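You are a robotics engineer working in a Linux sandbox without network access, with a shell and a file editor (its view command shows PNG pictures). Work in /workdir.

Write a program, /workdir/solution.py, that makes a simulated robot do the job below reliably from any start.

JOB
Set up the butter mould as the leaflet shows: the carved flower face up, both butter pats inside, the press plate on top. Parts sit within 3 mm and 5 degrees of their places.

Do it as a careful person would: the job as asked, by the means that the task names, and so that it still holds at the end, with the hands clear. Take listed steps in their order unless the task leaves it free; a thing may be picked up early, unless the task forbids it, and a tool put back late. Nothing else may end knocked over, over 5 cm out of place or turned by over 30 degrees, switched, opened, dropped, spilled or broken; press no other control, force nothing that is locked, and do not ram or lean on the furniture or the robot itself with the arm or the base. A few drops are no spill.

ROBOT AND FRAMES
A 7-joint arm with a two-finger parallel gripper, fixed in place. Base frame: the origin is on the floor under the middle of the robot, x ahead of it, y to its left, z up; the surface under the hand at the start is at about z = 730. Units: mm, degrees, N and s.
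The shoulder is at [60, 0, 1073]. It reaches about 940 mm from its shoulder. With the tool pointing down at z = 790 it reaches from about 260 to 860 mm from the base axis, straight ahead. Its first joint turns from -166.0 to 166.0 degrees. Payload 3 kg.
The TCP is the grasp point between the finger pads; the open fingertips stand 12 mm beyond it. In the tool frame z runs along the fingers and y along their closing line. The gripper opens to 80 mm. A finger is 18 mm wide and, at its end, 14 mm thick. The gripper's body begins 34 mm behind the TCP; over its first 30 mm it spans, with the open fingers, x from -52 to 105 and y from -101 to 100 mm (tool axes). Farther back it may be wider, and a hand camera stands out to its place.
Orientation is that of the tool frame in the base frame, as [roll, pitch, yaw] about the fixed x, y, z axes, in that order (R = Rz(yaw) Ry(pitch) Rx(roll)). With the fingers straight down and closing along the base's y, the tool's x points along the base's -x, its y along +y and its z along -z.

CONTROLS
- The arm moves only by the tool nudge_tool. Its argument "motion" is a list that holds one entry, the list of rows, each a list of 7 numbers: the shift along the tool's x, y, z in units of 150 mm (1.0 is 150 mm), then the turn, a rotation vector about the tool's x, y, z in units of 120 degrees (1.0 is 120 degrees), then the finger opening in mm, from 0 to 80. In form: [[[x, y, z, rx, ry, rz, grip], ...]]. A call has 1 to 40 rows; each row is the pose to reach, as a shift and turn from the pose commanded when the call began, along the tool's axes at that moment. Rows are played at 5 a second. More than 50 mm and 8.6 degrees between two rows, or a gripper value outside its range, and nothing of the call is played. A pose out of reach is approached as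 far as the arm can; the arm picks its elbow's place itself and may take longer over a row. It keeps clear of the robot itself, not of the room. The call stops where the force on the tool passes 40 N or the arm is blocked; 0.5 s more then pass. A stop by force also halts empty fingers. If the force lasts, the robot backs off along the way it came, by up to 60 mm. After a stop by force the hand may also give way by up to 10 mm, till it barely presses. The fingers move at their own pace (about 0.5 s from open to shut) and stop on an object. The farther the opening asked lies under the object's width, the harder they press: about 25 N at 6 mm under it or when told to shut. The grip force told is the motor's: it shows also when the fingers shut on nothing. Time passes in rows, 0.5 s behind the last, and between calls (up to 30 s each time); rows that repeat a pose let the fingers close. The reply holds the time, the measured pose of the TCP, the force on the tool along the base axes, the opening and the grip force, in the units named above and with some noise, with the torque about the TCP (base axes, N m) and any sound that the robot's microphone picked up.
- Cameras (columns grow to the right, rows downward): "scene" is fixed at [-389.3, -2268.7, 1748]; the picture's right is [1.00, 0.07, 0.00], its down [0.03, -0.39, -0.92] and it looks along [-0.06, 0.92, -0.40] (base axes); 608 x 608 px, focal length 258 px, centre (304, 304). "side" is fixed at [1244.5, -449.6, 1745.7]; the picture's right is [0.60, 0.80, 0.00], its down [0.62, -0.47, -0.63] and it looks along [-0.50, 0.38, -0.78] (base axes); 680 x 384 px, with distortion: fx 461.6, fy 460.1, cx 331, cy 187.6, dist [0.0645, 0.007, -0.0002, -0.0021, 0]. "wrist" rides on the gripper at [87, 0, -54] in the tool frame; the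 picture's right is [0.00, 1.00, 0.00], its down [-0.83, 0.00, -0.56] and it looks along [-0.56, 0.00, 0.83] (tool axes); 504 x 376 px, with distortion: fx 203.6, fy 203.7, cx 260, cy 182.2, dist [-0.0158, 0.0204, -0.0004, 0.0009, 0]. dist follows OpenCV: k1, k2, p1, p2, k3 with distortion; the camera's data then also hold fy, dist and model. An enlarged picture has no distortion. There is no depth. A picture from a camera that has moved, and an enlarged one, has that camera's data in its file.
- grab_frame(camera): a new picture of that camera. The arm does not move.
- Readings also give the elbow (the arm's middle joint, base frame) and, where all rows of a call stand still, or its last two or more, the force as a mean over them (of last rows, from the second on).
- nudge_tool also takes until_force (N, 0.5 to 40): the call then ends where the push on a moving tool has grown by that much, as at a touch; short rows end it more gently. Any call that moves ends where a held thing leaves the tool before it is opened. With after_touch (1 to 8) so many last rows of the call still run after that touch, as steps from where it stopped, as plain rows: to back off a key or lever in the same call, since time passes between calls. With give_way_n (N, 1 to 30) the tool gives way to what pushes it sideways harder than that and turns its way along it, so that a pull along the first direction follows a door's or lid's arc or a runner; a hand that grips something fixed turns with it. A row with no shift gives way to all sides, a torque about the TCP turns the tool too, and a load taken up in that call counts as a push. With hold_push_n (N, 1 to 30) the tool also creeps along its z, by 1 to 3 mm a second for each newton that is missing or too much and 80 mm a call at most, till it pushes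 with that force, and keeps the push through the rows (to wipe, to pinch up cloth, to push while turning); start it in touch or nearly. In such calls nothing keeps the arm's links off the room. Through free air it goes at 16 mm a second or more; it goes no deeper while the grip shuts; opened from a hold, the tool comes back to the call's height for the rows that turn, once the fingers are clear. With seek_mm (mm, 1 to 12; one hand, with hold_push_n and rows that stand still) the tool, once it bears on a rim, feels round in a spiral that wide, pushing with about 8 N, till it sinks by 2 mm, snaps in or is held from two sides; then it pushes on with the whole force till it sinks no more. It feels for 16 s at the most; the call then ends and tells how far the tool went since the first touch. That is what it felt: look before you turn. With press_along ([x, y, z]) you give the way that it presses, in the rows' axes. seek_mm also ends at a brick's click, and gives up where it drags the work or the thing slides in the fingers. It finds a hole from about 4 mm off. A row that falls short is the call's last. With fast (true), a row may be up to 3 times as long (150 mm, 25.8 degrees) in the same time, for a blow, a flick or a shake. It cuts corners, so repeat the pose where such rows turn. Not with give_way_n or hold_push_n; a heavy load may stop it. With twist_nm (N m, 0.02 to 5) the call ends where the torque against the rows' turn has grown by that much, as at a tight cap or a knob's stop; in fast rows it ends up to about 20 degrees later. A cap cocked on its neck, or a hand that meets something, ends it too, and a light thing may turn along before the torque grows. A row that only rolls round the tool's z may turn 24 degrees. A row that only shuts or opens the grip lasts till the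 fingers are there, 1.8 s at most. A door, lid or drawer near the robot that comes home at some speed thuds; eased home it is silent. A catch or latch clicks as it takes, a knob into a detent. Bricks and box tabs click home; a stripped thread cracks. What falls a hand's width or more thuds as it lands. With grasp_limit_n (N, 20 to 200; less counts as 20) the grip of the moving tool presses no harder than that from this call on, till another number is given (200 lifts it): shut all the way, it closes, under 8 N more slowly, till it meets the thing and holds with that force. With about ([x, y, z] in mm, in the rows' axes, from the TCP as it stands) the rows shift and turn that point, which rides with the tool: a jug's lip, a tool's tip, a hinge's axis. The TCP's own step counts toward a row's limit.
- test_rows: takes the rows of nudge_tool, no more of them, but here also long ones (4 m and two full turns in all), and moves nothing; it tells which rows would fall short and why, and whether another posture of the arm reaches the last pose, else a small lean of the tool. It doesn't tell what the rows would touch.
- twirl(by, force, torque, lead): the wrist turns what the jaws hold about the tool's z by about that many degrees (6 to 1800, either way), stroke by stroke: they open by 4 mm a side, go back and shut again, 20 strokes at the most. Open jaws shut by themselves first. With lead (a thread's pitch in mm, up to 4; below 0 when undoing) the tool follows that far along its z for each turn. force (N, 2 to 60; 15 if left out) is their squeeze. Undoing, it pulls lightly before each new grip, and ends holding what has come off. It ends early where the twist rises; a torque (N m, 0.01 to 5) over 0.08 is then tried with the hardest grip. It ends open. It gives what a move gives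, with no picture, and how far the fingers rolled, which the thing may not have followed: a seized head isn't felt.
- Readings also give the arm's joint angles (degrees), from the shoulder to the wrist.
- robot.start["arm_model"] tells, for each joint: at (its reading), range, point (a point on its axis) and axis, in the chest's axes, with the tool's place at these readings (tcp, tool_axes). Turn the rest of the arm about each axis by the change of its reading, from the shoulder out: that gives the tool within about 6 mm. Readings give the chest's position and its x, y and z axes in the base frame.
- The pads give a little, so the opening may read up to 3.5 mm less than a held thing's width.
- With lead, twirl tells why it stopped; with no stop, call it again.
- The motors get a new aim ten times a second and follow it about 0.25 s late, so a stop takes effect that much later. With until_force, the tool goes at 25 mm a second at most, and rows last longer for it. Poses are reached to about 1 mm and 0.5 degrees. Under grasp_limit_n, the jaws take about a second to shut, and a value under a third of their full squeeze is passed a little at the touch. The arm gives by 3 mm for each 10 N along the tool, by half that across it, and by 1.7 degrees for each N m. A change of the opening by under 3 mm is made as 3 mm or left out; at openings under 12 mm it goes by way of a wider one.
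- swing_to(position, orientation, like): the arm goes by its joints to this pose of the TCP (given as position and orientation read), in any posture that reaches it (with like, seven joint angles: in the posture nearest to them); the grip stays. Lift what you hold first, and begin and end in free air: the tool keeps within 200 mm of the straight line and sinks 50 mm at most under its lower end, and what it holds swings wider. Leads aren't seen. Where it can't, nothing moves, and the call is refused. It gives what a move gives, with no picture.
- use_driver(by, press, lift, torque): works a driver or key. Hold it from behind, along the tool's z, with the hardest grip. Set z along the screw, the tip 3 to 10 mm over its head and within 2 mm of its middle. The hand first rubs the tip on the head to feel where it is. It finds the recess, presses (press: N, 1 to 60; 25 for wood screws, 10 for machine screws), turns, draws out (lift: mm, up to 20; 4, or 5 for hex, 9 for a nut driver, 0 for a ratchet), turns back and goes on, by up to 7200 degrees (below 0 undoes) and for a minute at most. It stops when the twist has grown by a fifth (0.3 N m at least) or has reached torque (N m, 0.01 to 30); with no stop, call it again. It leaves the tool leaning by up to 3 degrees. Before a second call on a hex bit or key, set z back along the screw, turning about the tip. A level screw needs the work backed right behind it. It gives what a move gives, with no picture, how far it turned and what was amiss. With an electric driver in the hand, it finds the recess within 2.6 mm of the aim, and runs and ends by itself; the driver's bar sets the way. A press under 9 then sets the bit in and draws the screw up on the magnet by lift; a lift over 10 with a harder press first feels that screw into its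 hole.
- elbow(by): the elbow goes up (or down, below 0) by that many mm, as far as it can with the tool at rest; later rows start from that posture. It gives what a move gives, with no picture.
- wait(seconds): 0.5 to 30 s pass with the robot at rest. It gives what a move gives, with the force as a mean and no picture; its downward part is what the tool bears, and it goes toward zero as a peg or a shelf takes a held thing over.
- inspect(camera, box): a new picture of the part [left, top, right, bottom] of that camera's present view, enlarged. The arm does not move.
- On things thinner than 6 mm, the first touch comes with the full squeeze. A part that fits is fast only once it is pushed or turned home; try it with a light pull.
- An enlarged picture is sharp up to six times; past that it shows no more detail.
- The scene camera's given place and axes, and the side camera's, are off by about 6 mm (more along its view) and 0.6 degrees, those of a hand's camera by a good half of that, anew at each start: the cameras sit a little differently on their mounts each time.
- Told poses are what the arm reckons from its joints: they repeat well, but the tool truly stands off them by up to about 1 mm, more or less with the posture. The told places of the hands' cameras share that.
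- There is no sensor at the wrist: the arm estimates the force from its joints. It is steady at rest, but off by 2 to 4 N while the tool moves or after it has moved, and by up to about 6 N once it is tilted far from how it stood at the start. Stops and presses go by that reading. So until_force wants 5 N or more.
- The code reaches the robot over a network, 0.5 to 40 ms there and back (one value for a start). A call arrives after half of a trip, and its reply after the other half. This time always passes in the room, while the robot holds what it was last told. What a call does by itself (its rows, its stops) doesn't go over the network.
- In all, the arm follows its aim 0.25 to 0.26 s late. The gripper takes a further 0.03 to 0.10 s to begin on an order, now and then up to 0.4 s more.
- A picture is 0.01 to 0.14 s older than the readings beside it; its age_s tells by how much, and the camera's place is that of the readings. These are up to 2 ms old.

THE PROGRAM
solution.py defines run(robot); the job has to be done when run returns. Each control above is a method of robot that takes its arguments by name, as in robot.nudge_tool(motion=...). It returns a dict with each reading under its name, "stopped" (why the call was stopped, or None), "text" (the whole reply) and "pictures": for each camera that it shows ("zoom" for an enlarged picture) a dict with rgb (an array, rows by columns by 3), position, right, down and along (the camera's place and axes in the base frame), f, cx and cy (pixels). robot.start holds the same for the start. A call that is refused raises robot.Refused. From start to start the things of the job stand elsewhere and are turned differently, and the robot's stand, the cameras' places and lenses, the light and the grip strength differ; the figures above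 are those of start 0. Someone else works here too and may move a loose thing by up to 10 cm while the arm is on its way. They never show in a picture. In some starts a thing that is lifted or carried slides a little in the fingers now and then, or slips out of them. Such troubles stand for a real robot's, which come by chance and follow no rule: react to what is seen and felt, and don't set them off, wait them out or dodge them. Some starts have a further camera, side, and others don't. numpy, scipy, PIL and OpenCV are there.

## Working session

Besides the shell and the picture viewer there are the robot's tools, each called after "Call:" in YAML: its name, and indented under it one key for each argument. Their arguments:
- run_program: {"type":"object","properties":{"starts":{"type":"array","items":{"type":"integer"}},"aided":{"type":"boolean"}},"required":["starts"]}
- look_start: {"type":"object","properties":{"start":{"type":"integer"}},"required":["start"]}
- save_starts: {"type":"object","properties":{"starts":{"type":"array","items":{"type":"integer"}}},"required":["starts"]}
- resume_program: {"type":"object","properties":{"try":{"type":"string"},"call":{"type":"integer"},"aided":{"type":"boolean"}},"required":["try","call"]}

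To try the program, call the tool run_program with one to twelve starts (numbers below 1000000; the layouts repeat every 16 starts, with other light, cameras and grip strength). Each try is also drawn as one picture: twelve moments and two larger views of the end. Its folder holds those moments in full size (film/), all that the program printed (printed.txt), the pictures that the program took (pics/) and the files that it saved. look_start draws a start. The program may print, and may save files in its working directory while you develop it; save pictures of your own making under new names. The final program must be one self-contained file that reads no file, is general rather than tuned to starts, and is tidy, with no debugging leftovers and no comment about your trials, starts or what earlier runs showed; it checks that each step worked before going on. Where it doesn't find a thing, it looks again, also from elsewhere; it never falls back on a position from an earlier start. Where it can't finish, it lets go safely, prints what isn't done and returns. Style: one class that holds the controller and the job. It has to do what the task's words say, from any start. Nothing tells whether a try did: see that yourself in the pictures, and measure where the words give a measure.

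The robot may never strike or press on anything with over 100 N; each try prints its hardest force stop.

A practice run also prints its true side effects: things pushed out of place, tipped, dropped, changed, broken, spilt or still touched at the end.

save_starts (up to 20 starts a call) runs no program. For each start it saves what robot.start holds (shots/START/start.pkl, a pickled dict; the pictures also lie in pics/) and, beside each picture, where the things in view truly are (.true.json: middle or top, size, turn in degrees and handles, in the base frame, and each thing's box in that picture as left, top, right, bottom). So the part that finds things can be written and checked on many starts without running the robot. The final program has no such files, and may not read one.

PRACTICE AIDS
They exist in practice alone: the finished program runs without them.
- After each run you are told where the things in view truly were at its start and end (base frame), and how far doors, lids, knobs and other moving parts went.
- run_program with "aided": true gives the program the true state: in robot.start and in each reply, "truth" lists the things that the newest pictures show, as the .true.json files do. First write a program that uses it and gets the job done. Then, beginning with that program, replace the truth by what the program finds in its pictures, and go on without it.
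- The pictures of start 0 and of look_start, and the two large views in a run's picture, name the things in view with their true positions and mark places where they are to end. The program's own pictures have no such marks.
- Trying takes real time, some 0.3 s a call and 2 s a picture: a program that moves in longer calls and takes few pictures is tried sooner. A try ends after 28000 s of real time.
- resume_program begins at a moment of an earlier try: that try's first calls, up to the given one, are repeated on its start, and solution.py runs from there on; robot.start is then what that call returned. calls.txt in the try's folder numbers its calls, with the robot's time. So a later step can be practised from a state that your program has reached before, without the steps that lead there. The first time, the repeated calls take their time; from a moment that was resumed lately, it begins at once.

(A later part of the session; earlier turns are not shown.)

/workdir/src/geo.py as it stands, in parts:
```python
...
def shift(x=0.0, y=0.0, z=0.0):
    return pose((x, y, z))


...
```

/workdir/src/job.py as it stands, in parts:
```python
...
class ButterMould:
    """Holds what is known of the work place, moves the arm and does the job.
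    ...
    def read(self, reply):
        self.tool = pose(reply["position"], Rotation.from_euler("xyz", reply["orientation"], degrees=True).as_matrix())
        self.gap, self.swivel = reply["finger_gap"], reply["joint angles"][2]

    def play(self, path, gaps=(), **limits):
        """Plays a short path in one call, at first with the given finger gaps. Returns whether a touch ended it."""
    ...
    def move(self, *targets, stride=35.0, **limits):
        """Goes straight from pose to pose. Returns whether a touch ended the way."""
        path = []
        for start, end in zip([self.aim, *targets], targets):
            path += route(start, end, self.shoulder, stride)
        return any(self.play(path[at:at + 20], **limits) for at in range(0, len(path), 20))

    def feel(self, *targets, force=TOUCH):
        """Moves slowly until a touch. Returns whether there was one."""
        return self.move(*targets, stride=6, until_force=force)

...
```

```bash
cd /workdir && ls runs/042_start4014; cat runs/042_start4014/printed.txt | cut -c1-300; grep -l "passed its limit" runs/*/log.txt | tail -30; for f in $(grep -l "passed its limit" runs/0[34]*/log.txt); do echo $f; grep "passed its limit" $f | grep play | cut -c1-130; done
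```

```text
calls.txt
film
film.png
log.txt
pics
printed.txt
rec.pkl
solution.py
Setback: the arm was stopped: stopped in row 4: the force on the tool passed its limit at 40 N (the readings are from after the stop); the commanded pose is now the measured one.
Setback: the butter pat does not sit in its place.
The butter mould is set up.
views 151 cpu 138
runs/024_start10/log.txt
runs/028_start21/log.txt
runs/031_start25/log.txt
runs/033_start18/log.txt
runs/038_start3012/log.txt
runs/038_start3013/log.txt
runs/038_start3018/log.txt
runs/042_start4014/log.txt
runs/031_start25/log.txt
    play 6 [-213.92  -42.05   26.5 ] err [ 2.88 -0.29  5.1 ] gap=21.9 g=0.1 F=[-2.0, 0.3, 1.2] str=714 J=[37, 78, -17, 41, 1, 113,
runs/033_start18/log.txt
    play 4 [226.8   63.65  13.66] err [ 0.07 -0.35  0.29] gap=53.7 g=18.9 F=[1.0, 0.4, -0.4] str=603 J=[-10, 50, -7, 93, 8, 37, -2
runs/038_start3012/log.txt
    play 4 [175.59  79.64  14.57] err [-0.06  0.35 -0.15] gap=53.5 g=28.4 F=[2.4, 1.4, -0.7] str=692 J=[-5, 67, 4, 59, -5, 54, -88
runs/038_start3013/log.txt
    play 6 p h [215.27 119.1   26.82] err [-0.8  -0.09  2.51] gap=49.9 g=0.0 F=[-0.5, -1.7, 1.0] str=664 J=[-16, 59, -3, 72, 3, 49
runs/038_start3018/log.txt
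    play 4 [148.1   98.17  13.06] err [ 0.12 -0.01  0.11] gap=55.8 g=6.6 F=[1.4, 0.6, -0.9] str=614 J=[-12, 52, 8, 90, -10, 39, -8
runs/042_start4014/log.txt
    play 6 p h [ 37.05 131.37  28.1 ] err [ 0.83 -0.07  2.  ] gap=50.0 g=0.1 F=[-0.1, 0.1, -1.1] str=676 J=[67, 66, -16, 66, 20, 3
```

```bash
cd /workdir && cat src/plan.py
```

```text
# ---------------------------------------------------------------- the arm's reach

DOWN = np.diag([-1.0, 1.0, -1.0])
UPPER_ARM, FOREARM, FOREARM_KINK, WRIST_OFFSET, FLANGE = 326.6, 392.8, 12.1, 88.0, 207.0
FULL_STRETCH, ROLL_RANGE = 711.0, (-200.0, 114.0)


def posture(tools, shoulder):
    """How the arm stands for tool poses, with its elbow up.

    Gives the distance from shoulder to wrist, the sines of the wrist's bend in the arm's plane and out of it,
    the last joint's angle, and coordinates to move by: position, tilt, and a yaw that never jumps.
    """
    axis = tools[..., :3, 2]
    wrist = hub = tools[..., :3, 3] - FLANGE * axis - shoulder
    for _ in range(4):
        stretch, ahead = np.sqrt(dot(wrist, wrist)), unit(wrist * [1, 1, 0])
        corner = np.arccos(np.clip((FOREARM ** 2 + stretch ** 2 - UPPER_ARM ** 2) / (2 * FOREARM * stretch), -1, 1))
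        climb = np.arcsin(wrist[..., 2:] / stretch) - corner - np.radians(FOREARM_KINK)
        hinge, left = np.cross(np.cos(climb) * ahead + np.sin(climb) * UP, axis), np.cross(UP, ahead)
        bend = dot(hinge, left)
        outward = unit(np.cross(axis, hinge + np.maximum(0.15 - bend, 0) * left))
        wrist = hub - WRIST_OFFSET * outward
    roll = wrap(heading((-outward[..., None, :] @ tools[..., :3, :3])[..., 0, :] * [1, -1, 0]) + 45) - 45
    tilt = unit(np.cross(-UP, axis)) * np.degrees(np.arccos(np.clip(-axis[..., 2:], -1, 1)))
    front = heading(Rotation.from_rotvec(-tilt, degrees=True).apply(-tools[..., :3, 0]))
    yaw = heading(hub) - roll
    coordinates = np.concatenate([tools[..., :3, 3], tilt, (yaw + wrap(front - yaw))[..., None]], -1)
    return Record(coordinates=coordinates, roll=roll, stretch=np.linalg.norm(wrist, axis=-1), bend=bend[..., 0],
                  skew=np.abs(dot(axis, left))[..., 0])


def strain(tools, shoulder):
    """A cost that grows near the arm's limits and is infinite past them."""
    arm = posture(tools, shoulder)
    spare = np.array([(arm.roll - ROLL_RANGE[0]) / 30, (ROLL_RANGE[1] - arm.roll) / 30,
                      (FULL_STRETCH - arm.stretch) / 15, (arm.stretch - 230) / 50,
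                      (arm.bend + np.maximum(0.3 - 3 * arm.skew, -0.1)) / 0.25])
    return np.where(spare.min(0) < 0, np.inf, 1.3 * np.maximum(1 - spare, 0).sum(0) + np.abs(arm.roll) / 300)


def route(start, end, shoulder, stride):
    """Poses from one to another, at most a stride and a few degrees apart."""
    first, last = (posture(tool, shoulder).coordinates for tool in (start, end))
    way = last - first
    angle = np.linalg.norm(way[3:6]) + abs(way[6])
    count = int(np.ceil(max(np.linalg.norm(way[:3]) / stride, angle / min(stride / 4, 8), 1)))
    stations = np.linspace(first, last, count + 1)[1:]
    return [from_step(at[:6]) @ turn("z", at[6]) @ pose(rotation=DOWN) for at in stations]


# ---------------------------------------------------------------- free space

MAP_CORNER, MAP_SIZE = np.array([-700, -520]), (1400, 1000)


def height_map(board, bodies):
    """The height of the highest thing over each square mm on and round the work board."""
    heights = np.full(MAP_SIZE, -BOARD_THICKNESS, np.float32)
    for body in bodies:
        corners = carry(inverse(board), corners_of(body))[:, :2] - MAP_CORNER
        low, high = (np.clip(np.rint(end), 0, MAP_SIZE).astype(int) for end in (corners.min(0), corners.max(0) + 1))
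        to_body, above = inverse(body.pose) @ board, 500
        starts = carry(to_body, lattice(*map(np.arange, low + MAP_CORNER, high + MAP_CORNER), [above]))
        enter, leave = ray_spans(starts.astype(np.float32), -to_body[:3, 2].astype(np.float32),
                                 body.shape.boxes.astype(np.float32))
        patch = heights[low[0]:high[0], low[1]:high[1]]
        np.maximum(patch, np.where(enter < leave, above - enter, -np.inf).max(1).reshape(patch.shape), out=patch)
    return Record(board=board, heights=heights)


def widened(ground, margin):
    """A height map in which everything is wider by a margin."""
    disc = cv2.getStructuringElement(cv2.MORPH_ELLIPSE if margin < 10 else cv2.MORPH_RECT, (2 * margin + 1,) * 2)
    return Record(board=ground.board, heights=cv2.dilate(ground.heights, disc))


def headroom(ground, frames, points):
    """For each frame, the least height over the ground of the points that ride with it."""
    frames = (inverse(ground.board) @ frames).astype(np.float32)
    placed = frames[..., :3, :3] @ points.T.astype(np.float32) + frames[..., :3, 3:]
    x, y = (np.clip(np.rint(placed[..., k, :]) - MAP_CORNER[k], 0, MAP_SIZE[k] - 1).astype(int) for k in (0, 1))
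    return (placed[..., 2, :] - ground.heights[x, y]).min(-1)


@lru_cache(maxsize=100)
def hand_points(gap, lens):
    """Points on the hand's outside, closer together on its lower end."""
    boxes = hand_boxes(gap, lens)
    fine, coarse = surface(boxes, 9)[0], surface(boxes, 25)[0]
    return np.vstack([fine[fine[:, 2] > -60], coarse[coarse[:, 2] <= -60]])


def free_spots(ground, near, shoulder, count):
    """Some level, empty places on the work board or before it, the handiest first."""
    places = lattice(range(-330, 400, 30), range(-290, 60, 20))
    x, y = (places - MAP_CORNER).astype(int).T
    patches = [ground.heights[i - 45:i + 45, j - 45:j + 45] for i, j in zip(x, y)]
    places = carry(ground.board, np.c_[places, ground.heights[x, y]])
    crowding = widened(ground, 90).heights[x, y] + widened(ground, 160).heights[x, y]
    reach = np.linalg.norm((places - shoulder)[:, :2], axis=1)
    spots = []
    for at in np.argsort(np.linalg.norm(places - near, axis=1) + 3 * np.abs(reach - 500) + 2 * crowding):
        if len(spots) == count:
            break
        if np.ptp(patches[at]) < 1 and all(np.linalg.norm(places[at] - spot) > 90 for spot in spots):
            spots.append(places[at])
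    return spots


# ---------------------------------------------------------------- grips

# The ways to hold each part: the closing line, the width there, and the middle of that width.
HOLDS = {
    "flower": [(Y, 54, 0), (Z, 14, 7)],
    "side": [(Y, 12, 0), (Z, 76, 38)],
    "end": [(X, 10, 0), (Y, 65, 0), (Z, 66, 33)],
    "clamp": [(X, 16, 0), (Y, 12, 47), (Y, 12, -47), (Z, 28, 38)],
    "pat": [(Y, 50, 0), (X, 49, 0), (Z, 42, 21)],
    "press": [(turn("z", angle)[:3, 0], 32, 0) for angle in range(0, 180, 30)],
}
HALF_WAY = {"flower": "y", "side": "y", "clamp": "x"}
PAD = lattice(np.linspace(-7.5, 7.5, 6), [0], np.linspace(-5, 10.5, 9))


@lru_cache(maxsize=None)
def grips_for(kind, hold, up):
    """Tool poses in a part's frame for one of its holds, coming from about the given side, and their costs."""
    shape, (closing, width, middle), up = SHAPES[kind], HOLDS[kind][hold], np.array(up)
    across, top = np.cross(closing, up), (shape.bounds @ up).max()
    if kind == "press":
        places = (KNOB_HEIGHT - 1) * Z + np.outer([0, 3, -3], np.cross(closing, Z))
    else:
        sideways = np.arange(0, np.ptp(shape.bounds @ across) / 2 - 4, 7)
        places = middle * closing + shape.middle @ across * across + lattice(
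            np.r_[-sideways[:0:-1], sideways], top + np.r_[7.5, 6.5, 5.5, 4.5:-12:-1.5, -12:-38:-5]) @ [across, up]
    pitches = np.arange(-60, 61, 7.5)
    turns = Rotation.from_rotvec(pitches[:, None] * closing, degrees=True).as_matrix()
    grips = np.tile(np.eye(4), (len(places), len(pitches), 2, 1, 1))
    grips[..., :3, :3] = turns[:, None] @ [np.c_[-s * across, s * closing, -up] for s in BOTH]
    grips[..., :3, 3] = places[:, None, None]
    grips = grips.reshape(-1, 4, 4)
    if kind == "press":
        return grips, np.linalg.norm(grips[:, :2, 3], axis=1)
    pads = (grips[:, :3, :3] @ PAD.T + grips[:, :3, 3:]).transpose(0, 2, 1)
    core = shape.bounds + np.array([[1], [-1]]) * min(shape.bevel, 3) * (1 - np.abs(closing))
    faces = [pads + s * (width / 2 - 0.5) * closing for s in BOTH]
    cover = np.min([(inside(face, shape.boxes) & inside(face, core[None])).mean(1) for face in faces], axis=0)
    cost = 4 * (1 - cover) + np.abs(top - grips[:, :3, 3] @ up - 22) / 40
    enough = cover > (0.27 if up[2] > 0 else 0.11)
    return grips[enough], cost[enough]


def effort(tools, middle, shoulder):
    """The cost of tool poses for holding a part with the given middle: the arm's strain, the tilt and the lever."""
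    tilt = np.degrees(np.arccos(np.clip(-tools[..., 2, 2], -1, 1)))
    lever = np.linalg.norm((tools[..., :3, 3] - middle)[..., :2], axis=-1)
    arm = np.maximum(strain(tools, shoulder), strain(shift(z=70) @ tools, shoulder))
    return np.where(tilt > 62, np.inf, arm + tilt / 36 + (tilt / 50) ** 4 + lever / 50)


def with_margins(ground, least=2):
    return widened(ground, least), widened(ground, 7)


def way_out(closing):
    """The most upward direction square to a closing line."""
    return unit(UP - closing[2] * closing)


def own_ground(part, closing):
    """The height map of a part alone, as fingers meet it that come in square to one of its closing lines."""
    closing = part.pose[:3, :3] @ closing
    away = way_out(closing)
    return height_map(pose(middle_of(part) - 300 * away, np.c_[closing, np.cross(away, closing), away]), [part])


def room_for(tools, grounds, gaps, lens):
    """For each tool pose the best of some finger openings, widest first, and a cost for want of room."""
    costs = []
    for gap, price in zip(gaps, (0, 0.3, 1.2)):
        hand = hand_points(gap, lens)
        free = np.all([headroom(narrow, tools, hand) > 1.2 for narrow, _ in grounds], axis=0)
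        tight = np.any([headroom(wide, tools, hand[hand[:, 2] < -10]) < 5 for _, wide in grounds], axis=0)
        costs.append(np.where(free, price, np.inf) + tight)
    return np.array(gaps)[np.argmin(costs, axis=0)], np.min(costs, axis=0)


def best_placing(shape, grips, costs, width, targets, grounds, shoulder, lens):
    """The cheapest pair of one of some grips and one of some poses to set a part down in."""
    best = Record(cost=np.inf)
    for target in targets:
        totals = costs + effort(target @ grips, carry(target, shape.middle), shoulder)
        some = np.flatnonzero(totals < best.cost)
        if len(some):
            gaps, extra = room_for(target @ grips[some], [grounds], np.minimum([width + 12, width + 7], 80), lens)
            at = (totals[some] + extra).argmin()
            if totals[some[at]] + extra[at] < best.cost:
                best = Record(cost=totals[some[at]] + extra[at], choice=some[at], target=target, release=gaps[at])
    return best


def plan_transfer(part, targets, ground, shoulder, lens, failed_tools=()):
    """The best way to take a part from where it is to one of some target poses; None if there is none.

    The ground is the height map without the part. A board in a rack may be made to lean.
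    Tool poses like those that have failed before cost more.
    """
    best, ground, up = Record(cost=np.inf), with_margins(ground), upward_axis(part.pose)
    for (hold, (closing, width, _)), lean in product(enumerate(HOLDS[part.kind]), (0, 3, -3, 5, -5, 7, -7)):
        fitting = [target for target in targets if abs(closing @ target[2, :3]) < 0.5]
        if abs(closing @ part.pose[2, :3]) > 0.8 or not fitting or abs(lean) > (best.cost if part.racked else 0):
            continue
        top = upward_axis(part.pose * np.r_[1 - np.abs(closing), 1]) if part.kind != "press" else Z
        sides = {tuple(side) for side in (top, *map(upward_axis, fitting)) if side @ top > -0.5}
        grips, costs = map(np.concatenate, zip(*(grips_for(part.kind, hold, side) for side in sides)))
        tools = part.pose @ from_step(np.r_[0, 0, 0, lean * np.cross(closing, up)]) @ grips
        costs = costs + abs(lean) + effort(tools, middle_of(part), shoulder)
        for failed in failed_tools:
            costs += 4 * np.exp(-(np.square((tools - failed)[:, :3] / (0.4, 0.4, 0.4, 20)).sum((1, 2))))
        order, grounds = np.argsort(costs), [ground, with_margins(own_ground(part, closing), 1)]
        for batch in np.array_split(order, len(order) // 300 + 1):
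            if not costs[batch[0]] < best.cost:
                break
            gaps = np.minimum(width + 2.4 * abs(lean) + np.r_[24, 14, 8], 80)
            gaps, extra = room_for(tools[batch], grounds, gaps, lens)
            plan = best_placing(part.shape, grips[batch], costs[batch] + extra, width, fitting, ground, shoulder, lens)
            if plan.cost < best.cost:
                best, at = plan, batch[plan.choice]
                best.grip, best.tool, best.width, best.opening = grips[at], tools[at], width, gaps[plan.choice]
    return best if np.isfinite(best.cost) else None


def spare_places(part, stances, ground, shoulder, count=5):
    """Poses in which a part could stand on a few free spots."""
    level = pose(rotation=ground.board[:3, :3])
    spots = free_spots(ground, middle_of(part), shoulder, count)
    places = np.array([resting(part.shape, level @ turn("z", yaw) @ stance, spot)
                       for spot, stance, yaw in product(spots, stances, range(0, 360, 45))]).reshape(-1, 4, 4)
    return places[headroom(widened(ground, 15), places, part.shape.skin) > -1]


def with_alike(kind, places):
    return [place @ turned for place, turned in product(places, alike(kind))]


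def next_stances(part):
    """The stances that bring a part one step nearer to upright: on its end, if it can't be righted at once."""
    on_end = [turn(HALF_WAY[part.kind], angle) for angle in (90, -90) if part.kind in HALF_WAY]
    if on_end and not upright(part) and not upward_axis(on_end[0]) @ upward_axis(part.pose):
        return on_end
    return [np.eye(4)]


def handy_places(part, stances, ground, shoulder, lens):
    """Spare places for a part; if it is not upright there, only those from which it is easy to take further."""
    places, costs = spare_places(part, stances, ground, shoulder, 2), []
    for place in places:
        there = Record(kind=part.kind, shape=part.shape, pose=place, racked=False)
        if upright(there):
            return with_alike(part.kind, spare_places(part, stances, ground, shoulder))
        targets = with_alike(part.kind, spare_places(there, next_stances(there), ground, shoulder, 1))
        plan = plan_transfer(there, targets, ground, shoulder, lens)
        costs.append(plan.cost if plan else np.inf)
    return with_alike(part.kind, places[np.array(costs) < min(costs, default=0) + 1.5])


def steps_into_the_open(top, height, length, ground, shoulder, lens):
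    """Level steps, the shortest first, after which the hand has room to grip a flat part with the given top.

    None is a mere turn: friction lets fingertips turn a part only while it slides along.
    """
    steps = lattice(range(-240, 241, 20), range(-240, 241, 20), [0], [0], [0], range(-90, 91, 30))
    steps = steps[steps[:, :2].any(1)]
    steps = steps[np.argsort(np.linalg.norm(steps * [1, 1, 0, 0, 0, 3], axis=1))]
    centre = pose(top[:3, 3])
    ends = centre @ np.array([from_step(step) for step in steps]) @ inverse(centre) @ top
    grips = np.vstack([ends @ turn("z", 90) @ shift(0.15 * s * length, 0, min(height - 15, 0)) for s in BOTH])
    roomy = headroom(widened(ground, 12), grips, hand_points(80, lens)) > 0
    return steps[(roomy & (posture(grips, shoulder).stretch < FULL_STRETCH - 15)).reshape(2, -1).any(0)]


def plan_slide(part, ground, shoulder, lens, target=None):
    """How to slide a flat part with the fingertips on its top; None if there is no way.

    It goes to a target, or else into the open; a leaning part sinks flat as it goes.
    The ground is the height map without it.
    """
    sizes, middle = np.ptp(part.shape.bounds, axis=0), middle_of(part)
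    up = upward_axis(part.pose / np.r_[sizes ** 0.25, 1])
    height, (width, length) = sizes @ np.abs(up), np.sort(sizes[up == 0])
    if height > width + 2 or part.kind == "press":
        return None
    flat = shift(z=corners_of(part)[:, 2].min() + height / 2 - middle[2]) @ levelled(part.pose, middle, up)
    along, centre, opening = np.eye(3)[(sizes * (up == 0)).argmax()], pose(middle), np.clip(length - 56, 0, 70)
    top = flat @ pose(part.shape.middle + height / 2 * up, np.c_[np.cross(up, along), along, -up])
    tools = np.array([top @ turn("z", yaw) @ turn("y", pitch) @ shift(9 * np.sign(pitch), 0, -12)
                      for pitch, yaw in product((0, 15, -15), (0, 180))])
    tools = tools[np.argsort(effort(tools, middle, shoulder))]
    skin, hand, grounds = carry(part.pose, part.shape.skin), hand_points(opening, lens), with_margins(ground)
    lifts = -headroom(height_map(ground.board, [part]), tools, hand)
    if target is None:
        steps = steps_into_the_open(top, height, length, ground, shoulder, lens)
    else:
        steps = [to_step(inverse(centre) @ target @ inverse(flat) @ centre) * [1, 1, 0, 0, 0, 1]]
    for step in steps:
        distance = np.linalg.norm(step[:2])
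        shares = np.linspace(0, 1, int(max(distance / (3 if lifts.min() > 5 else 8), abs(step[5]) / 4)) + 2)
        moves = centre @ np.array([from_step(step * share) for share in shares]) @ inverse(centre)
        if target is None and headroom(grounds[0], moves[2:], skin).min(initial=0) < -4:
            continue
        for way, lift in zip(moves @ tools[:, None], lifts):
            room = headroom(grounds[target is None], way, hand) + lift * np.maximum(1 - shares * distance / 40, 0)
            if np.isfinite(strain(way, shoulder)).all() and room.min() > 2:
                return Record(way=shift(z=lift) @ way, sinking=lift, opening=opening, places=moves @ flat)
    return None
```

```bash
cd /workdir && sed -n 1,80p src/geo.py; ls tmp | tr '\n' ' '; grep -n "def play" -A22 src/dev.py
```

```text
"""Sets up the butter mould as the leaflet shows, guided by the wrist camera and by touch.

Lengths are in mm and angles in degrees; poses are 4 x 4 matrices. A part's origin is the middle
of its underside. The mould's frame is the sole's: x along it, y towards the leaflet, z up.
A body is a record of a shape and its pose.
"""
from functools import lru_cache
from itertools import chain, permutations, product, zip_longest
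from types import SimpleNamespace as Record

import cv2
import numpy as np
from numpy.linalg import inv as inverse
from scipy.ndimage import gaussian_filter1d, maximum_filter1d
from scipy.optimize import least_squares
from scipy.spatial.transform import Rotation

X, Y, Z = np.eye(3)
UP = Z
BOTH = (1, -1)


# ---------------------------------------------------------------- poses

def pose(position=(0, 0, 0), rotation=None):
    matrix = np.eye(4)
    matrix[:3, 3] = position
    if rotation is not None:
        matrix[:3, :3] = rotation
    return matrix


def shift(x=0.0, y=0.0, z=0.0):
    return pose((x, y, z))


def turn(axis, angle):
    return pose(rotation=Rotation.from_euler(axis, angle, degrees=True).as_matrix())


def carry(frame, points):
    return np.asarray(points, float) @ frame[:3, :3].T + frame[:3, 3]


def from_step(step):
    """The pose of a shift and a rotation vector, given as six numbers."""
    return pose(step[:3], Rotation.from_rotvec(step[3:], degrees=True).as_matrix())


def to_step(frame):
    return np.r_[frame[:3, 3], Rotation.from_matrix(frame[:3, :3]).as_rotvec(degrees=True)]


def apart(first, second):
    """The distance and the angle between two poses."""
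    return np.linalg.norm(to_step(inverse(first) @ second).reshape(2, 3), axis=1)


def unit(vectors):
    return vectors / np.maximum(np.linalg.norm(vectors, axis=-1, keepdims=True), 1e-9)


def dot(first, second):
    return (first * second).sum(-1, keepdims=True)


def heading(vectors):
    return np.degrees(np.arctan2(vectors[..., 1], vectors[..., 0]))


def wrap(angle):
    return (angle + 180) % 360 - 180


def upward_axis(place):
    """The axis of a frame that points up the most, with its sign."""
    axis = np.abs(place[2, :3]).argmax()
    return np.eye(3)[axis] * np.sign(place[2, axis])


a.png b.png base.py brief.sh cal0.pkl cal10.pkl cal13.pkl cal2.pkl cal3.pkl cal6.pkl col.pkl data.py dims.py drop.py e1.py e10.py e11.py e2.py e3.py e4.py e5.py e6.py e7.py e70.py e8.py e9.py ed.py endcases.pkl exp_pat.py fit_old.py g.py geo_old.py h1.txt h2.txt judge.py lib.py m_side0.png m_side1.png m_wrist0.png m_wrist1.png mont.py o1.txt o2.txt rec.py rect.py show.py srch.py st.py t1.py t10.py t11.py t12.py t13.py t14.py t15.py t16.py t17.py t18.py t19.py t2.py t20.py t21.py t22.py t23.py t24.py t3.py t30.py t31.py t32.py t33.py t34.py t35.py t36.py t4.py t40.py t41.py t42.py t43.py t44.py t45.py t46.py t47.py t48.py t49.py t5.py t50.py t51.py t52.py t53.py t54.py t55.py t56.py t57.py t58.py t59.py t6.py t60.py t61.py t62.py t63.out t63.py t64.py t65.py t7.py t8.py t9.py t9a.txt t9b.txt truth.py unused.py 56:def play(self, path, gaps=(), **limits):
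57-    try:
58-        return _play(self, path, gaps, **limits)
59-    finally:
60-        r = self.reply; p = posture(self.tool, self.shoulder)
61-        LOG("    play", len(path), *[k[0] for k in limits], rel(self.tool)[:3], "err", to_step(inverse(path[-1]) @ self.tool)[:3], f"gap={self.gap} g={r['grasp_force']} F={r['contact_force']} str={p.stretch:.0f} J={[round(j) for j in r['joint angles']]}", (r["stopped"] or "")[:60],
62-            *[l[:100] for l in r["text"].split("\n") if any(w in l for w in ("sound", "heard", "thud", "reach", "microphone"))])
63-ButterMould.play = play
64-_view_of = ButterMould.view_of
65-def view_of(self, picture):
66-    v = _view_of(self, picture); v.id = len(_rec["views"])
67-    d = dict(picture); d["rgb"] = cv2.imencode(".png", d["rgb"])[1]
68-    _rec["views"].append(dict(d, tool=self.tool, gap=self.gap, joints=self.reply["joint angles"]))
69-    return v
70-ButterMould.view_of = view_of
71-_calls = [0]
72-def _counted(robot):
73-    def count(f):
74-        def g(**k):
75-            _calls[0] += 1
76-            return f(**k)
77-        return g
78-    return Record(start=robot.start, Refused=robot.Refused, **{n: count(getattr(robot, n)) for n in ("nudge_tool", "inspect", "elbow", "wait")})
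```

```bash
cd /workdir && for f in runs/0[2-4]*/log.txt; do grep -H -B1 "play 6 p h" $f | cut -c1-150 | sed 's/str=.*//' ; done | grep -v '^--' | tail -60
```

```text
runs/035_start100/log.txt-    play 8 u [ 28.95   2.58 100.32] err [-0.    0.08  0.18] gap=0.0 g=34.0 F=[0.4, 0.1, 1.3] 
runs/035_start100/log.txt:    play 6 p h [29.14  3.17 97.41] err [ 0.21 -0.52  3.03] gap=0.0 g=33.7 F=[-1.1, 0.5, 4.5] 
runs/035_start101/log.txt-    play 8 u [212.29 117.96  28.68] err [ 0.08 -0.07  0.14] gap=50.0 g=0.1 F=[1.3, 0.2, 0.4] 
runs/035_start101/log.txt:    play 6 p h [212.38 117.98  25.78] err [ 0.09 -0.17  3.  ] gap=50.0 g=0.1 F=[-2.3, 1.2, 8.5] 
runs/035_start101/log.txt-    play 7 u [213.19 117.76  28.48] err [0.04 0.12 0.34] gap=50.0 g=0.0 F=[-1.1, 0.2, 1.1] 
runs/035_start101/log.txt:    play 6 p h [213.98 118.08  25.88] err [-0.24 -0.68  2.84] gap=49.8 g=0.1 F=[-3.3, 1.4, 7.3] 
runs/035_start101/log.txt-    play 8 u [ 24.15   3.15 100.76] err [-0.06  0.1  -0.26] gap=0.0 g=20.1 F=[0.3, 0.1, 1.2] 
runs/035_start101/log.txt:    play 6 p h [24.25  3.74 97.26] err [ 0.04 -0.5   3.32] gap=0.0 g=20.7 F=[-0.1, -0.1, 4.6] 
runs/035_start102/log.txt-    play 8 u [ 22.13   1.03 101.1 ] err [-0.01 -0.09 -0.6 ] gap=0.0 g=26.5 F=[-0.4, 0.4, -0.6] 
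runs/035_start102/log.txt:    play 6 p h [22.43  1.32 98.7 ] err [ 0.29 -0.39  1.98] gap=0.0 g=25.9 F=[-0.3, -0.3, 3.8] 
runs/035_start103/log.txt-    play 8 u [ 21.51  -3.22 101.  ] err [-0.3  -0.09 -0.51] gap=0.0 g=18.0 F=[0.0, -1.9, -2.5] 
runs/035_start103/log.txt:    play 6 p h [21.41 -2.63 98.1 ] err [-0.39 -0.69  2.55] gap=0.0 g=18.3 F=[0.6, -1.0, 5.4] 
runs/035_start104/log.txt-    play 8 u [-25.29   2.32 100.85] err [ 0.24 -0.13 -0.35] gap=0.0 g=30.2 F=[1.7, 0.0, 0.7] 
runs/035_start104/log.txt:    play 6 p h [-25.58   3.43  97.55] err [-0.04 -1.27  3.05] gap=0.0 g=30.4 F=[1.3, -0.9, 5.1] 
runs/035_start104/log.txt-    play 8 u [ 23.09   0.48 100.73] err [ 0.13 -0.4  -0.23] gap=0.0 g=30.3 F=[1.2, -0.4, 1.1] 
runs/035_start104/log.txt:    play 6 p h [22.46  0.55 98.82] err [-0.51 -0.47  1.74] gap=0.0 g=30.0 F=[2.2, -0.3, 5.0] 
runs/035_start106/log.txt-    play 7 u [107.47 137.25  28.97] err [-0.07  0.48 -0.2 ] gap=50.1 g=0.0 F=[-2.7, -0.7, 0.0] 
runs/035_start106/log.txt:    play 6 p h [107.47 137.16  26.87] err [0.03 0.48 1.96] gap=49.8 g=0.1 F=[-5.5, 0.5, 7.0] 
runs/035_start107/log.txt-    play 7 u [149.64 142.15  30.81] err [ 0.15  0.12 -0.01] gap=49.9 g=0.1 F=[1.8, -1.6, 0.9] 
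runs/035_start107/log.txt:    play 6 p h [149.29 143.07  28.91] err [-0.18  0.62  2.04] gap=49.9 g=0.1 F=[0.6, -1.8, 6.5] 
runs/038_start3012/log.txt-    play 7 u [202.39 106.23  31.16] err [-0.57 -0.05  0.05] gap=50.0 g=0.1 F=[2.7, 0.1, 0.1] 
runs/038_start3012/log.txt:    play 6 p h [202.29 106.64  28.96] err [-0.38  0.07  2.3 ] gap=50.0 g=0.0 F=[-2.1, 0.6, 7.6] 
runs/038_start3012/log.txt-    play 8 u [ 20.34   0.64 101.06] err [-0.25 -0.25 -0.56] gap=0.0 g=29.2 F=[2.8, 0.1, 0.5] 
runs/038_start3012/log.txt:    play 6 p h [20.16  0.94 98.35] err [-0.44 -0.56  2.31] gap=0.0 g=29.2 F=[3.3, 0.6, 4.3] 
runs/038_start3013/log.txt-    play 7 u [212.46 118.2   29.31] err [-0.14 -0.39  0.06] gap=49.9 g=0.0 F=[-0.9, -0.8, 0.2] 
runs/038_start3013/log.txt:    play 6 p h [212.87 118.8   27.01] err [-0.72 -0.82  2.34] gap=49.9 g=0.0 F=[-2.8, -1.6, 6.9] 
runs/038_start3013/log.txt-    play 7 u [212.96 118.2   29.61] err [ 0.16 -0.2  -0.24] gap=49.9 g=0.1 F=[0.4, 0.2, 0.5] 
runs/038_start3013/log.txt:    play 6 p h [213.57 118.7   26.91] err [-0.32 -0.81  2.53] gap=49.9 g=0.0 F=[-2.0, -1.1, 7.6] 
runs/038_start3013/log.txt-    play 7 u [213.67 118.6   28.71] err [0.19 0.11 0.65] gap=49.9 g=0.2 F=[-0.5, -1.6, 0.5] 
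runs/038_start3013/log.txt:    play 6 p h [214.07 119.2   26.92] err [-0.4  -0.3   2.26] gap=49.9 g=0.1 F=[-2.4, -0.5, 7.6] 
runs/038_start3013/log.txt-    play 7 u [214.96 118.3   29.42] err [ 0.15  0.23 -0.04] gap=49.9 g=0.1 F=[0.2, -1.0, 1.8] 
runs/038_start3013/log.txt:    play 6 p h [214.97 119.4   26.82] err [-0.95  0.25  2.57] gap=49.9 g=0.0 F=[-0.7, 0.4, 7.1] 
runs/038_start3013/log.txt-    play 7 u [214.76 117.9   29.21] err [0.41 0.39 0.16] gap=49.9 g=0.1 F=[0.8, -1.2, -0.4] 
runs/038_start3013/log.txt:    play 6 p h [215.27 119.1   26.82] err [-0.8  -0.09  2.51] gap=49.9 g=0.0 F=[-0.5, -1.7, 1.0] 
runs/038_start3013/log.txt-    play 8 u [215.44 119.07  28.9 ] err [-0.44 -0.32 -0.84] gap=49.9 g=0.1 F=[0.1, -1.4, 1.8] 
runs/038_start3013/log.txt:    play 6 p h [215.94 119.47  25.6 ] err [-0.85 -0.81  2.71] gap=49.9 g=0.1 F=[-2.0, -3.2, 7.8] 
runs/038_start3013/log.txt-    play 7 u [214.64 118.37  27.9 ] err [-0.41  0.69  0.16] gap=49.9 g=0.1 F=[0.9, 0.9, 0.2] 
runs/038_start3013/log.txt:    play 6 p h [214.84 118.47  25.4 ] err [-0.52  0.5   2.61] gap=49.9 g=0.0 F=[-0.9, 2.6, 8.2] 
runs/038_start3013/log.txt-    play 8 u [214.94 117.47  27.9 ] err [-0.21  0.27  0.16] gap=49.9 g=0.1 F=[-0.3, -0.1, 0.4] 
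runs/038_start3013/log.txt:    play 6 p h [215.24 118.47  25.5 ] err [-1.22  0.03  2.51] gap=49.9 g=0.0 F=[-1.1, 0.5, 8.3] 
runs/038_start3013/log.txt-    play 7 u [215.04 117.17  28.1 ] err [ 0.04  0.09 -0.04] gap=49.9 g=0.0 F=[-1.2, 0.0, 1.7] 
runs/038_start3013/log.txt:    play 6 p h [215.54 117.97  25.6 ] err [-0.79 -0.35  2.47] gap=49.9 g=0.5 F=[-3.2, 0.1, 7.8] 
runs/038_start3018/log.txt-    play 8 u [108.47 136.37  27.4 ] err [0.49 0.13 0.35] gap=50.0 g=0.0 F=[1.1, 0.3, -0.3] 
runs/038_start3018/log.txt:    play 6 p h [108.27 137.06  25.8 ] err [-0.21  0.35  1.84] gap=50.0 g=0.1 F=[-2.5, 1.5, 7.9] 
runs/042_start4003/log.txt-    play 8 u [ 17.24   1.37 101.02] err [-0.46 -0.   -0.52] gap=0.0 g=15.1 F=[0.9, -0.2, 1.9] 
runs/042_start4003/log.txt:    play 6 p h [17.3   1.58 98.12] err [-0.39 -0.22  2.54] gap=0.0 g=15.0 F=[0.6, 0.8, 4.3] 
runs/042_start4004/log.txt-    play 7 u [202.53 106.08  30.58] err [-0.42 -0.32  0.3 ] gap=50.0 g=0.0 F=[1.7, -1.0, 1.2] 
runs/042_start4004/log.txt:    play 6 p h [202.34 105.98  28.88] err [ 0.11 -0.13  1.86] gap=50.0 g=0.0 F=[2.1, -0.8, 5.9] 
runs/042_start4005/log.txt-    play 8 u [212.61 118.06  28.11] err [ 0.06 -0.15  0.41] gap=50.1 g=0.0 F=[2.0, -0.2, -0.5] 
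runs/042_start4005/log.txt:    play 6 p h [213.01 119.07  26.41] err [-0.91 -0.6   1.98] gap=50.1 g=0.0 F=[-0.6, 0.0, 8.4] 
runs/042_start4005/log.txt-    play 7 u [212.71 118.16  28.41] err [-0.03  0.35  0.11] gap=50.1 g=0.1 F=[-0.1, -0.9, -0.8] 
runs/042_start4005/log.txt:    play 6 p h [213.31 119.17  26.31] err [-1.01 -0.29  2.17] gap=50.1 g=0.1 F=[-1.2, -0.1, 7.8] 
runs/042_start4010/log.txt-    play 8 u [109.61 136.67  28.21] err [ 0.38 -1.17  0.14] gap=49.9 g=0.1 F=[1.6, 0.2, -0.2] 
runs/042_start4010/log.txt:    play 6 p h [107.92 138.06  26.7 ] err [-0.97  0.57  1.6 ] gap=49.9 g=0.1 F=[-1.5, -0.9, 6.9] 
runs/042_start4011/log.txt-    play 7 u [149.09 142.48  30.63] err [ 0.06 -0.06 -0.82] gap=50.2 g=0.0 F=[1.7, 3.9, -0.8] 
runs/042_start4011/log.txt:    play 6 p h [148.95 142.75  27.33] err [0.73 0.13 2.66] gap=50.2 g=0.1 F=[-1.1, -0.1, 8.3] 
runs/042_start4014/log.txt-    play 7 u [ 37.27 131.16  30.29] err [ 0.47 -0.27 -0.2 ] gap=50.0 g=0.0 F=[-1.1, 0.3, -0.8] 
runs/042_start4014/log.txt:    play 6 p h [ 37.05 131.37  28.1 ] err [ 0.83 -0.07  2.  ] gap=50.0 g=0.1 F=[-0.1, 0.1, -1.1] 
runs/042_start4014/log.txt-    play 7 u [ 36.84 131.16  29.59] err [0.34 0.13 0.25] gap=50.0 g=0.1 F=[0.7, 0.1, -1.1] 
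runs/042_start4014/log.txt:    play 6 p h [ 36.62 131.52  27.79] err [0.43 0.32 1.99] gap=50.0 g=0.0 F=[-2.9, -5.1, 7.8] 
```

```bash
cd /workdir && grep -n -A32 "^> slide flower" runs/042_start4005/log.txt | cut -c1-170 | sed 's/str=.*//' | head -70
```

```text
139:> slide flower t=88 call=60 cpu=90
140-    play 12 [211.9  117.44  95.71] err [0.41 0.02 0.36] gap=80.0 g=0.1 F=[0.3, -1.2, -0.4] 
141-    play 5 u [211.67 117.83  69.41] err [ 0.1   0.2  -0.39] gap=80.0 g=0.1 F=[0.2, -1.7, 0.3] 
142-      fit#69 flower v [20] [ 212.42  117.84    0.67   -0.18    0.87 -176.98] d [-0.63  0.36  0.66 -0.36 -0.03 -0.04] s=0.99 e=0.07 n=144
143-      fit#70 flower v [20] [ 212.42  118.21    0.02   -0.11    0.3  -177.03] d [-0.02 -0.41  0.01 -0.01  0.   -0.05] s=1.00 e=0.30 n=110
144-    play 4 [211.67 117.83  69.41] err [ 0.07  0.14 -0.27] gap=50.1 g=0.0 F=[0.2, -1.6, 0.4] 
145-    play 8 u [212.61 118.06  28.11] err [ 0.06 -0.15  0.41] gap=50.1 g=0.0 F=[2.0, -0.2, -0.5] 
146-    play 6 p h [213.01 119.07  26.41] err [-0.91 -0.6   1.98] gap=50.1 g=0.0 F=[-0.6, 0.0, 8.4] 
147-    play 9 p h [231.31 119.67  26.39] err [-0.85  1.73  1.39] gap=50.1 g=0.1 F=[-0.1, 0.6, 7.8] 
148-    play 4 [232.63 117.72  41.08] err [ 0.51 -0.81  6.28] gap=50.1 g=0.1 F=[0.1, -1.0, -0.4] 
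149-    play 4 [232.29 117.96  91.68] err [-0.17  0.54 -0.6 ] gap=80.0 g=0.0 F=[-0.8, 0.6, 0.1] 
150-      fit#71 flower v [21] [ 212.84  117.81    0.69    0.22    1.31 -177.99] d [ 0.01  0.26  0.65 -0.1  -0.64  0.46] s=0.99 e=0.04 n=129
151-      fit#72 flower v [21] [212.81 117.6   14.69  -3.14 179.83   1.32] d [-0.14 -0.29 -0.65 -0.1   0.64 -0.46] s=0.99 e=0.04 n=129
152-      fit#73 flower v [21] [ 212.9   117.67    0.95   -0.76    1.   -177.75] d [ 0.28 -0.36 -0.61 -0.13  0.9  -0.26] s=0.99 e=0.06 n=144
153-      fit#74 flower v [21] [ 213.03  117.52   14.95    3.52 -179.47   -1.01] d [ 0.5   0.33  0.62 -0.13 -0.9   0.26] s=0.99 e=0.06 n=144
154-      fit#75 flower v [21] [ 212.9   117.74    0.88   -0.71    1.31 -177.77] d [ 0.26  0.07 -0.41  0.89  1.09 -0.32] s=0.99 e=0.06 n=138
155-      fit#76 flower v [21] [ 213.02  117.53   14.88    3.49 -179.5    -1.32] d [ 0.53  0.15  0.41  0.89 -1.09  0.32] s=0.99 e=0.06 n=138
156-      fit#77 flower v [21] [ 212.81  118.07    0.01   -0.11    0.3  -177.96] d [-0.01 -0.34  0.01 -0.01  0.    0.04] s=1.00 e=0.30 n=110
157-< slide False [ 212.81  118.07    0.01   -0.11    0.3  -177.96]
158-> carry_aside pat  t=135 call=70 cpu=92
159-< plan cost=0.27 grip=[  0.   0.  20.  -0.  -0. -90.] w=49 open=73.0 rel=61 target=[ 329.12 -199.84  -11.16    0.18   -0.18  134.99]
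160-> pick pat   t=135 call=70 cpu=93
161-    play 10 [177.81  -4.06  96.26] err [0.11 0.14 0.41] gap=80.0 g=0.1 F=[0.1, -0.1, 1.4] 
162-      fit#78 pat v [22] [178.59  -4.17   0.13   0.08  -0.22  86.11] d [-0.21 -0.83  0.46 -0.17 -0.01  0.1 ] s=1.00 e=0.02 n=72
163-      fit#79 pat v [22] [178.59  -4.16   0.14   0.07  -0.23  86.11] d [ 0.    0.    0.01 -0.01 -0.    0.  ] s=1.00 e=0.02 n=72
164-      fit#80 pat v [22] [179.84  -4.25  -0.74  -0.29  -0.34 176.12] d [-1.26  0.   -0.87 -0.03  0.1   0.01] s=1.00 e=0.23 n=59
165-      fit#81 pat v [22] [178.89  -4.2   -0.34   0.21  -0.08  86.11] d [-0.01 -0.37  0.   -0.    0.    0.  ] s=1.00 e=0.11 n=59
166-< plan cost=0.18 grip=[ 0.  0. 25.  0.  0.  0.] w=50 open=74.0 rel=62 target=[ 329.12 -199.84  -11.16    0.2     0.     44.99]
167-    play 13 [179.41  -4.46  96.36] err [-0.07 -0.39  0.3 ] gap=80.0 g=0.0 F=[0.2, -1.5, -0.2] 
168-      fit#82 pat v [23] [178.15  -3.97  -0.05   0.31  -0.07  86.03] d [ 0.18  0.75  0.29  0.07 -0.06 -0.09] s=1.00 e=0.01 n=59
169-      fit#83 pat v [23] [178.15  -3.97  -0.04   0.32  -0.07  86.03] d [-0.    0.    0.01  0.01 -0.01 -0.  ] s=1.00 e=0.01 n=59
170-      fit#84 pat v [23] [178.06  -5.15   0.76   0.23  -0.18 176.05] d [0.01 1.19 0.81 0.12 0.01 0.02] s=0.96 e=0.23 n=72
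171-      fit#85 pat v [23] [178.2   -3.75  -0.34   0.21  -0.08  86.  ] d [ 0.24 -0.01  0.    0.   -0.   -0.02] s=1.00 e=0.06 n=59
--
199:> slide flower t=170 call=89 cpu=97
200-    play 10 [212.8  117.15  95.31] err [0.61 0.16 0.82] gap=80.0 g=0.0 F=[0.4, -1.6, -0.6] 
201-    play 5 u [212.66 117.53  68.71] err [0.31 0.25 0.31] gap=80.0 g=0.1 F=[0.3, -0.6, 0.3] 
202-      fit#90 flower v [26] [ 212.98  117.76    0.91   -0.19    1.   -177.9 ] d [-0.16  0.32  0.89 -0.46 -0.04  0.06] s=0.99 e=0.09 n=144
203-      fit#91 flower v [26] [ 213.02  118.24    0.01   -0.11    0.3  -177.93] d [-0.05 -0.53  0.01 -0.01  0.   -0.03] s=0.99 e=0.39 n=110
204-    play 4 [212.66 117.63  69.01] err [ 0.12  0.17 -0.09] gap=50.1 g=0.1 F=[0.3, -0.7, 0.2] 
205-    play 7 u [212.71 118.16  28.41] err [-0.03  0.35  0.11] gap=50.1 g=0.1 F=[-0.1, -0.9, -0.8] 
206-    play 6 p h [213.31 119.17  26.31] err [-1.01 -0.29  2.17] gap=50.1 g=0.1 F=[-1.2, -0.1, 7.8] 
207-    play 7 p h [213.01  79.87  26.59] err [-1.72 -0.01  1.12] gap=50.1 g=0.0 F=[0.3, -0.1, 8.8] 
208-    play 4 [213.03  77.92  40.58] err [0.71 0.06 6.79] gap=50.1 g=0.1 F=[-0.5, -0.4, -0.5] 
209-    play 4 [213.19  77.76  90.68] err [ 0.  -0.1 -0.1] gap=80.0 g=0.1 F=[0.7, -0.8, -1.1] 
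210-      fit#92 flower v [27] [ 213.36   83.4     0.99   -0.26    0.93 -178.07] d [ 0.14 -0.32 -0.27 -0.06  0.01 -0.26] s=0.99 e=0.06 n=144
211-      fit#93 flower v [27] [ 213.41   83.26   14.99    3.03 -179.8    -0.93] d [ 0.14  0.3   0.27 -0.06 -0.01  0.26] s=0.99 e=0.06 n=144
212-      fit#94 flower v [27] [ 213.39   83.38    1.02   -0.56    0.85 -177.97] d [ 0.03 -0.25 -0.44 -0.41  0.59 -0.36] s=0.99 e=0.07 n=144
213-      fit#95 flower v [27] [ 213.48   83.24   15.02    3.18 -179.61   -0.85] d [ 0.17  0.15  0.44 -0.41 -0.59  0.36] s=0.99 e=0.07 n=144
214-      fit#96 flower v [27] [ 213.3    83.48    0.89    0.34    1.12 -178.27] d [-0.21  0.55  0.84  0.47 -0.94  0.63] s=0.99 e=0.07 n=144
215-      fit#97 flower v [27] [213.25  83.31  14.89  -2.71 179.75   1.13] d [-0.44 -0.44 -0.84  0.47  0.94 -0.63] s=0.99 e=0.07 n=144
216-      fit#98 flower v [27] [ 213.41   84.     -0.1    -0.11    0.3  -178.14] d [-0.06 -0.65  0.01 -0.01  0.   -0.07] s=1.00 e=0.38 n=110
217-< slide True [ 213.41   84.     -0.1    -0.11    0.3  -178.14]
218-> advance flower t=190 call=99 cpu=99
219-< plan cost=3.15 grip=[  7.   0.  14.   0.   0. 180.] w=54 open=78.0 rel=66 target=[ 0.  0. 30.  0. -0. -0.]
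220-> pick flower   t=190 call=99 cpu=99
221-    play 13 [206.7   83.94  96.61] err [-0.18  0.47 -0.66] gap=80.0 g=0.1 F=[0.3, -1.7, -0.3] 
222-    play 5 u [206.47  83.23  68.71] err [ 0.05 -0.32  0.21] gap=80.0 g=0.0 F=[-0.2, 0.0, -0.2] 
223-      fit#99 flower v [28] [ 213.11   83.26    0.67   -0.34    0.6  -178.09] d [ 0.33  0.74  0.77 -0.2  -0.14  0.05] s=0.99 e=0.07 n=127
224-      fit#100 flower v [28] [ 213.8    83.25   -0.1    -0.11    0.29 -178.11] d [-0.67  0.01  0.01  0.    0.   -0.01] s=0.99 e=0.22 n=110
225-< plan cost=3.15 grip=[  7.   0.  14.   0.   0. 180.] w=54 open=78.0 rel=66 target=[ 0.  0. 30.  0. -0. -0.]
226-    play 4 [206.37  83.23  68.81] err [ 0.13 -0.22  0.05] gap=80.0 g=0.1 F=[-0.1, 0.1, -0.1] 
227-    play 11 u [207.29  82.61  13.9 ] err [-0.46 -0.38  0.  ] gap=80.0 g=0.2 F=[0.6, 0.2, -0.1] 
228-    play 8 [207.39  82.71  14.  ] err [-0.43 -0.17 -0.1 ] gap=53.3 g=41.2 F=[1.1, 0.2, -0.3] 
229-    play 5 [207.02  82.85  31.8 ] err [0.1  0.09 0.13] gap=53.2 g=41.0 F=[1.6, -0.2, -0.5] 
230-< pick gap=53.2 at [ 732.6  -223.72  739.6    -0.      0.     91.89]
231-> insert  0 t=205 call=106 cpu=100
```

```bash
cd /workdir && cat src/geo.py src/fit.py src/plan.py src/job.py > tmp/base_now.py && cat tmp/base_now.py > solution.py && cat >> solution.py <<'EOF'


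def run(robot):
    job = ButterMould.__new__(ButterMould)
    job.robot = robot
    job.read(robot.start)
    job.aim, job.opening, job.held = job.tool, 50.0, None
    job.shoulder = np.array([60.0, 0, 1073])
    top = shift(z=-41.0) @ job.aim
    rng = np.random.default_rng(1)
    for k in range(48):
        method = "AB"[k % 2]
        try:
            job.move(shift(z=12) @ top)
            goal = shift(*rng.uniform(-1, 1, 2), rng.uniform(-1, 1)) @ top
            job.feel(shift(z=2.5) @ goal)
            touched = None
            if method == "B":
                touched = job.move(shift(z=-2) @ goal, stride=1, until_force=5)
            z = job.tool[2, 3] - top[2, 3]
            job.play([job.aim] * 6, press_along=(-job.aim[2, :3]).tolist(), hold_push_n=8.0)
            print(method, "ok", touched, round(z, 1), round(job.tool[2, 3] - top[2, 3], 1), robot.wait(seconds=0.5)["contact_force"])
        except RuntimeError as e:
            print(method, "STOP", str(e)[:80])
EOF
```

```text
(no output)
```

Call:
resume_program:
  try: "042_start4014"
  call: 61

```text
start 4014: the program ran to its end; ended at 402 s after 216 calls; force stops 0; side effects: wj print is still touched; picture: runs/043_start4014/film.png
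truly, at the start (base frame, mm): carved flower plate middle [511.0, 657.0, 747.0], turned 138.0 degrees; grooved side board middle [242.0, 800.0, 780.0], turned -45.0 degrees; dark end board middle [125.0, 773.0, 775.0], turned -45.0 degrees; red clamp middle [573.0, 346.0, 766.0], turned -45.0 degrees; butter pat middle [466.0, 351.0, 761.0], turned 144.0 degrees; grooved side board middle [281.0, 840.0, 780.0], turned -45.0 degrees; dark end board middle [165.0, 733.0, 775.0], turned -45.0 degrees; red clamp middle [608.0, 311.0, 766.0], turned -45.0 degrees; butter pat middle [535.0, 465.0, 761.0], turned -70.0 degrees; knobbed press plate middle [764.0, 431.0, 767.0], turned -159.0 degrees; butter mould sole middle [396.0, 594.0, 758.0], turned -45.0 degrees; blue work board middle [403.0, 601.0, 743.0], turned -45.0 degrees
truly, at the end (base frame, mm): carved flower plate middle [513.0, 659.0, 747.0], turned 138.0 degrees; grooved side board middle [242.0, 801.0, 780.0], turned -45.0 degrees; dark end board middle [126.0, 774.0, 775.0], turned -45.0 degrees; red clamp middle [573.0, 347.0, 766.0], turned -45.0 degrees; butter pat middle [467.0, 352.0, 761.0], turned 144.0 degrees; grooved side board middle [282.0, 841.0, 780.0], turned -45.0 degrees; dark end board middle [165.0, 734.0, 775.0], turned -45.0 degrees; red clamp middle [609.0, 312.0, 766.0], turned -45.0 degrees; butter pat middle [536.0, 465.0, 761.0], turned -70.0 degrees; knobbed press plate middle [764.0, 432.0, 767.0], turned -159.0 degrees; butter mould sole middle [397.0, 595.0, 758.0], turned -45.0 degrees; butter mould leaflet middle [604.0, 771.0, 863.0], turned -45.0 degrees; blue work board middle [404.0, 602.0, 743.0], turned -45.0 degrees; yellow hive body middle [333.0, 503.0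, 484.0], turned -45.0 degrees; breakfast tray middle [484.0, 272.0, 580.0], turned -45.0 degrees; grey work board middle [308.0, 477.0, 440.0], turned -45.0 degrees
A ok None 1.6 0.3 [-3.9, -5.6, 8.4]
B ok True 0.4 0.2 [-2.3, -6.0, 8.4]
A ok None 2.7 0.3 [-2.5, -4.6, 7.8]
B ok True 0.7 0.5 [-1.7, -6.0, 8.0]
A ok None 1.7 0.4 [-2.0, -3.4, 8.1]
B ok True 0.5 0.4 [-1.4, -1.8, 8.2]
A ok None 3.3 0.3 [-3.0, -3.1, 7.8]
B ok True 0.5 0.1 [-3.6, -5.9, 8.1]
A ok None 3.3 0.4 [-1.2, -4.0, 7.7]
B ok True 0.7 0.4 [-3.3, -3.9, 8.7]
A ok None 3.2 0.5 [-0.9, -2.4, 7.7]
B ok False 0.5 0.3 [-0.7, -2.5, 7.6]
A ok None 3.4 0.4 [-2.8, -4.9, 8.4]
B ok False 0.4 0.4 [-3.6, -3.4, 10.9]
A ok None 3.8 0.3 [-2.6, -4.9, 8.1]
B ok False 0.6 0.5 [-3.5, -6.2, 7.5]
A ok None 2.3 0.2 [-2.7, -3.2, 7.8]
B ok False 0.5 0.5 [-2.3, -5.2, 7.9]
A ok None 3.4 0.6 [-3.3, -5.0, 6.8]
B ok False 0.5 0.4 [-3.2, -3.4, 8.4]
A ok None 3.3 0.4 [-3.6, -2.7, 7.7]
B ok True 0.5 0.2 [-3.4, -4.7, 7.3]
A ok None 3.6 0.3 [-2.2, -4.2, 7.3]
B ok False 0.5 0.4 [-3.0, -5.7, 8.2]
A ok None 2.8 0.2 [-4.4, -6.8, 8.2]
B ok True 0.6 0.4 [-2.6, -6.1, 8.0]
A ok None 2.8 0.3 [-3.8, -5.2, 8.3]
B ok True 0.7 0.5 [-1.8, -6.0, 8.5]
A ok None 3.7 0.4 [-1.4, -5.0, 7.3]
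B ok True 0.5 0.4 [-3.4, -6.0, 8.4]
A ok None 2.8 0.3 [-1.8, -3.8, 7.8]
B ok True 0.6 0.4 [-3.5, -3.3, 8.6]
A ok None 2.7 0.3 [-1.1, -5.4, 7.0]
B ok False 0.3 0.2 [-3.6, -4.4, 7.9]
A ok None 3.4 0.5 [-3.6, -5.6, 8.3]
B ok True 0.5 0.4 [-1.7, -4.8, 8.1]
A ok None 1.3 0.3 [-3.5, -1.9, 7.6]
B ok True 0.6 0.6 [-3.3, -3.6, 11.2]
A ok None 2.5 0.2 [-1.5, -5.4, 8.2]
B ok True 0.5 0.3 [-0.9, -4.8, 7.8]
A ok None 3.0 0.2 [-3.9, -5.8, 8.2]
B ok False 0.4 0.6 [-2.2, -4.2, 10.0]
A ok None 2.3 0.4 [-2.1, -2.9, 7.2]
B ok False 0.4 0.3 [-2.1, -3.7, 8.1]
A ok None 2.8 0.3 [-2.4, -3.6, 8.2]
B ok False 0.6 0.5 [-2.9, -5.8, 8.4]
A ok None 1.9 0.5 [-2.8, -5.2, 7.8]
B ok True 0.7 0.4 [-2.8, -5.6, 13.8]
```

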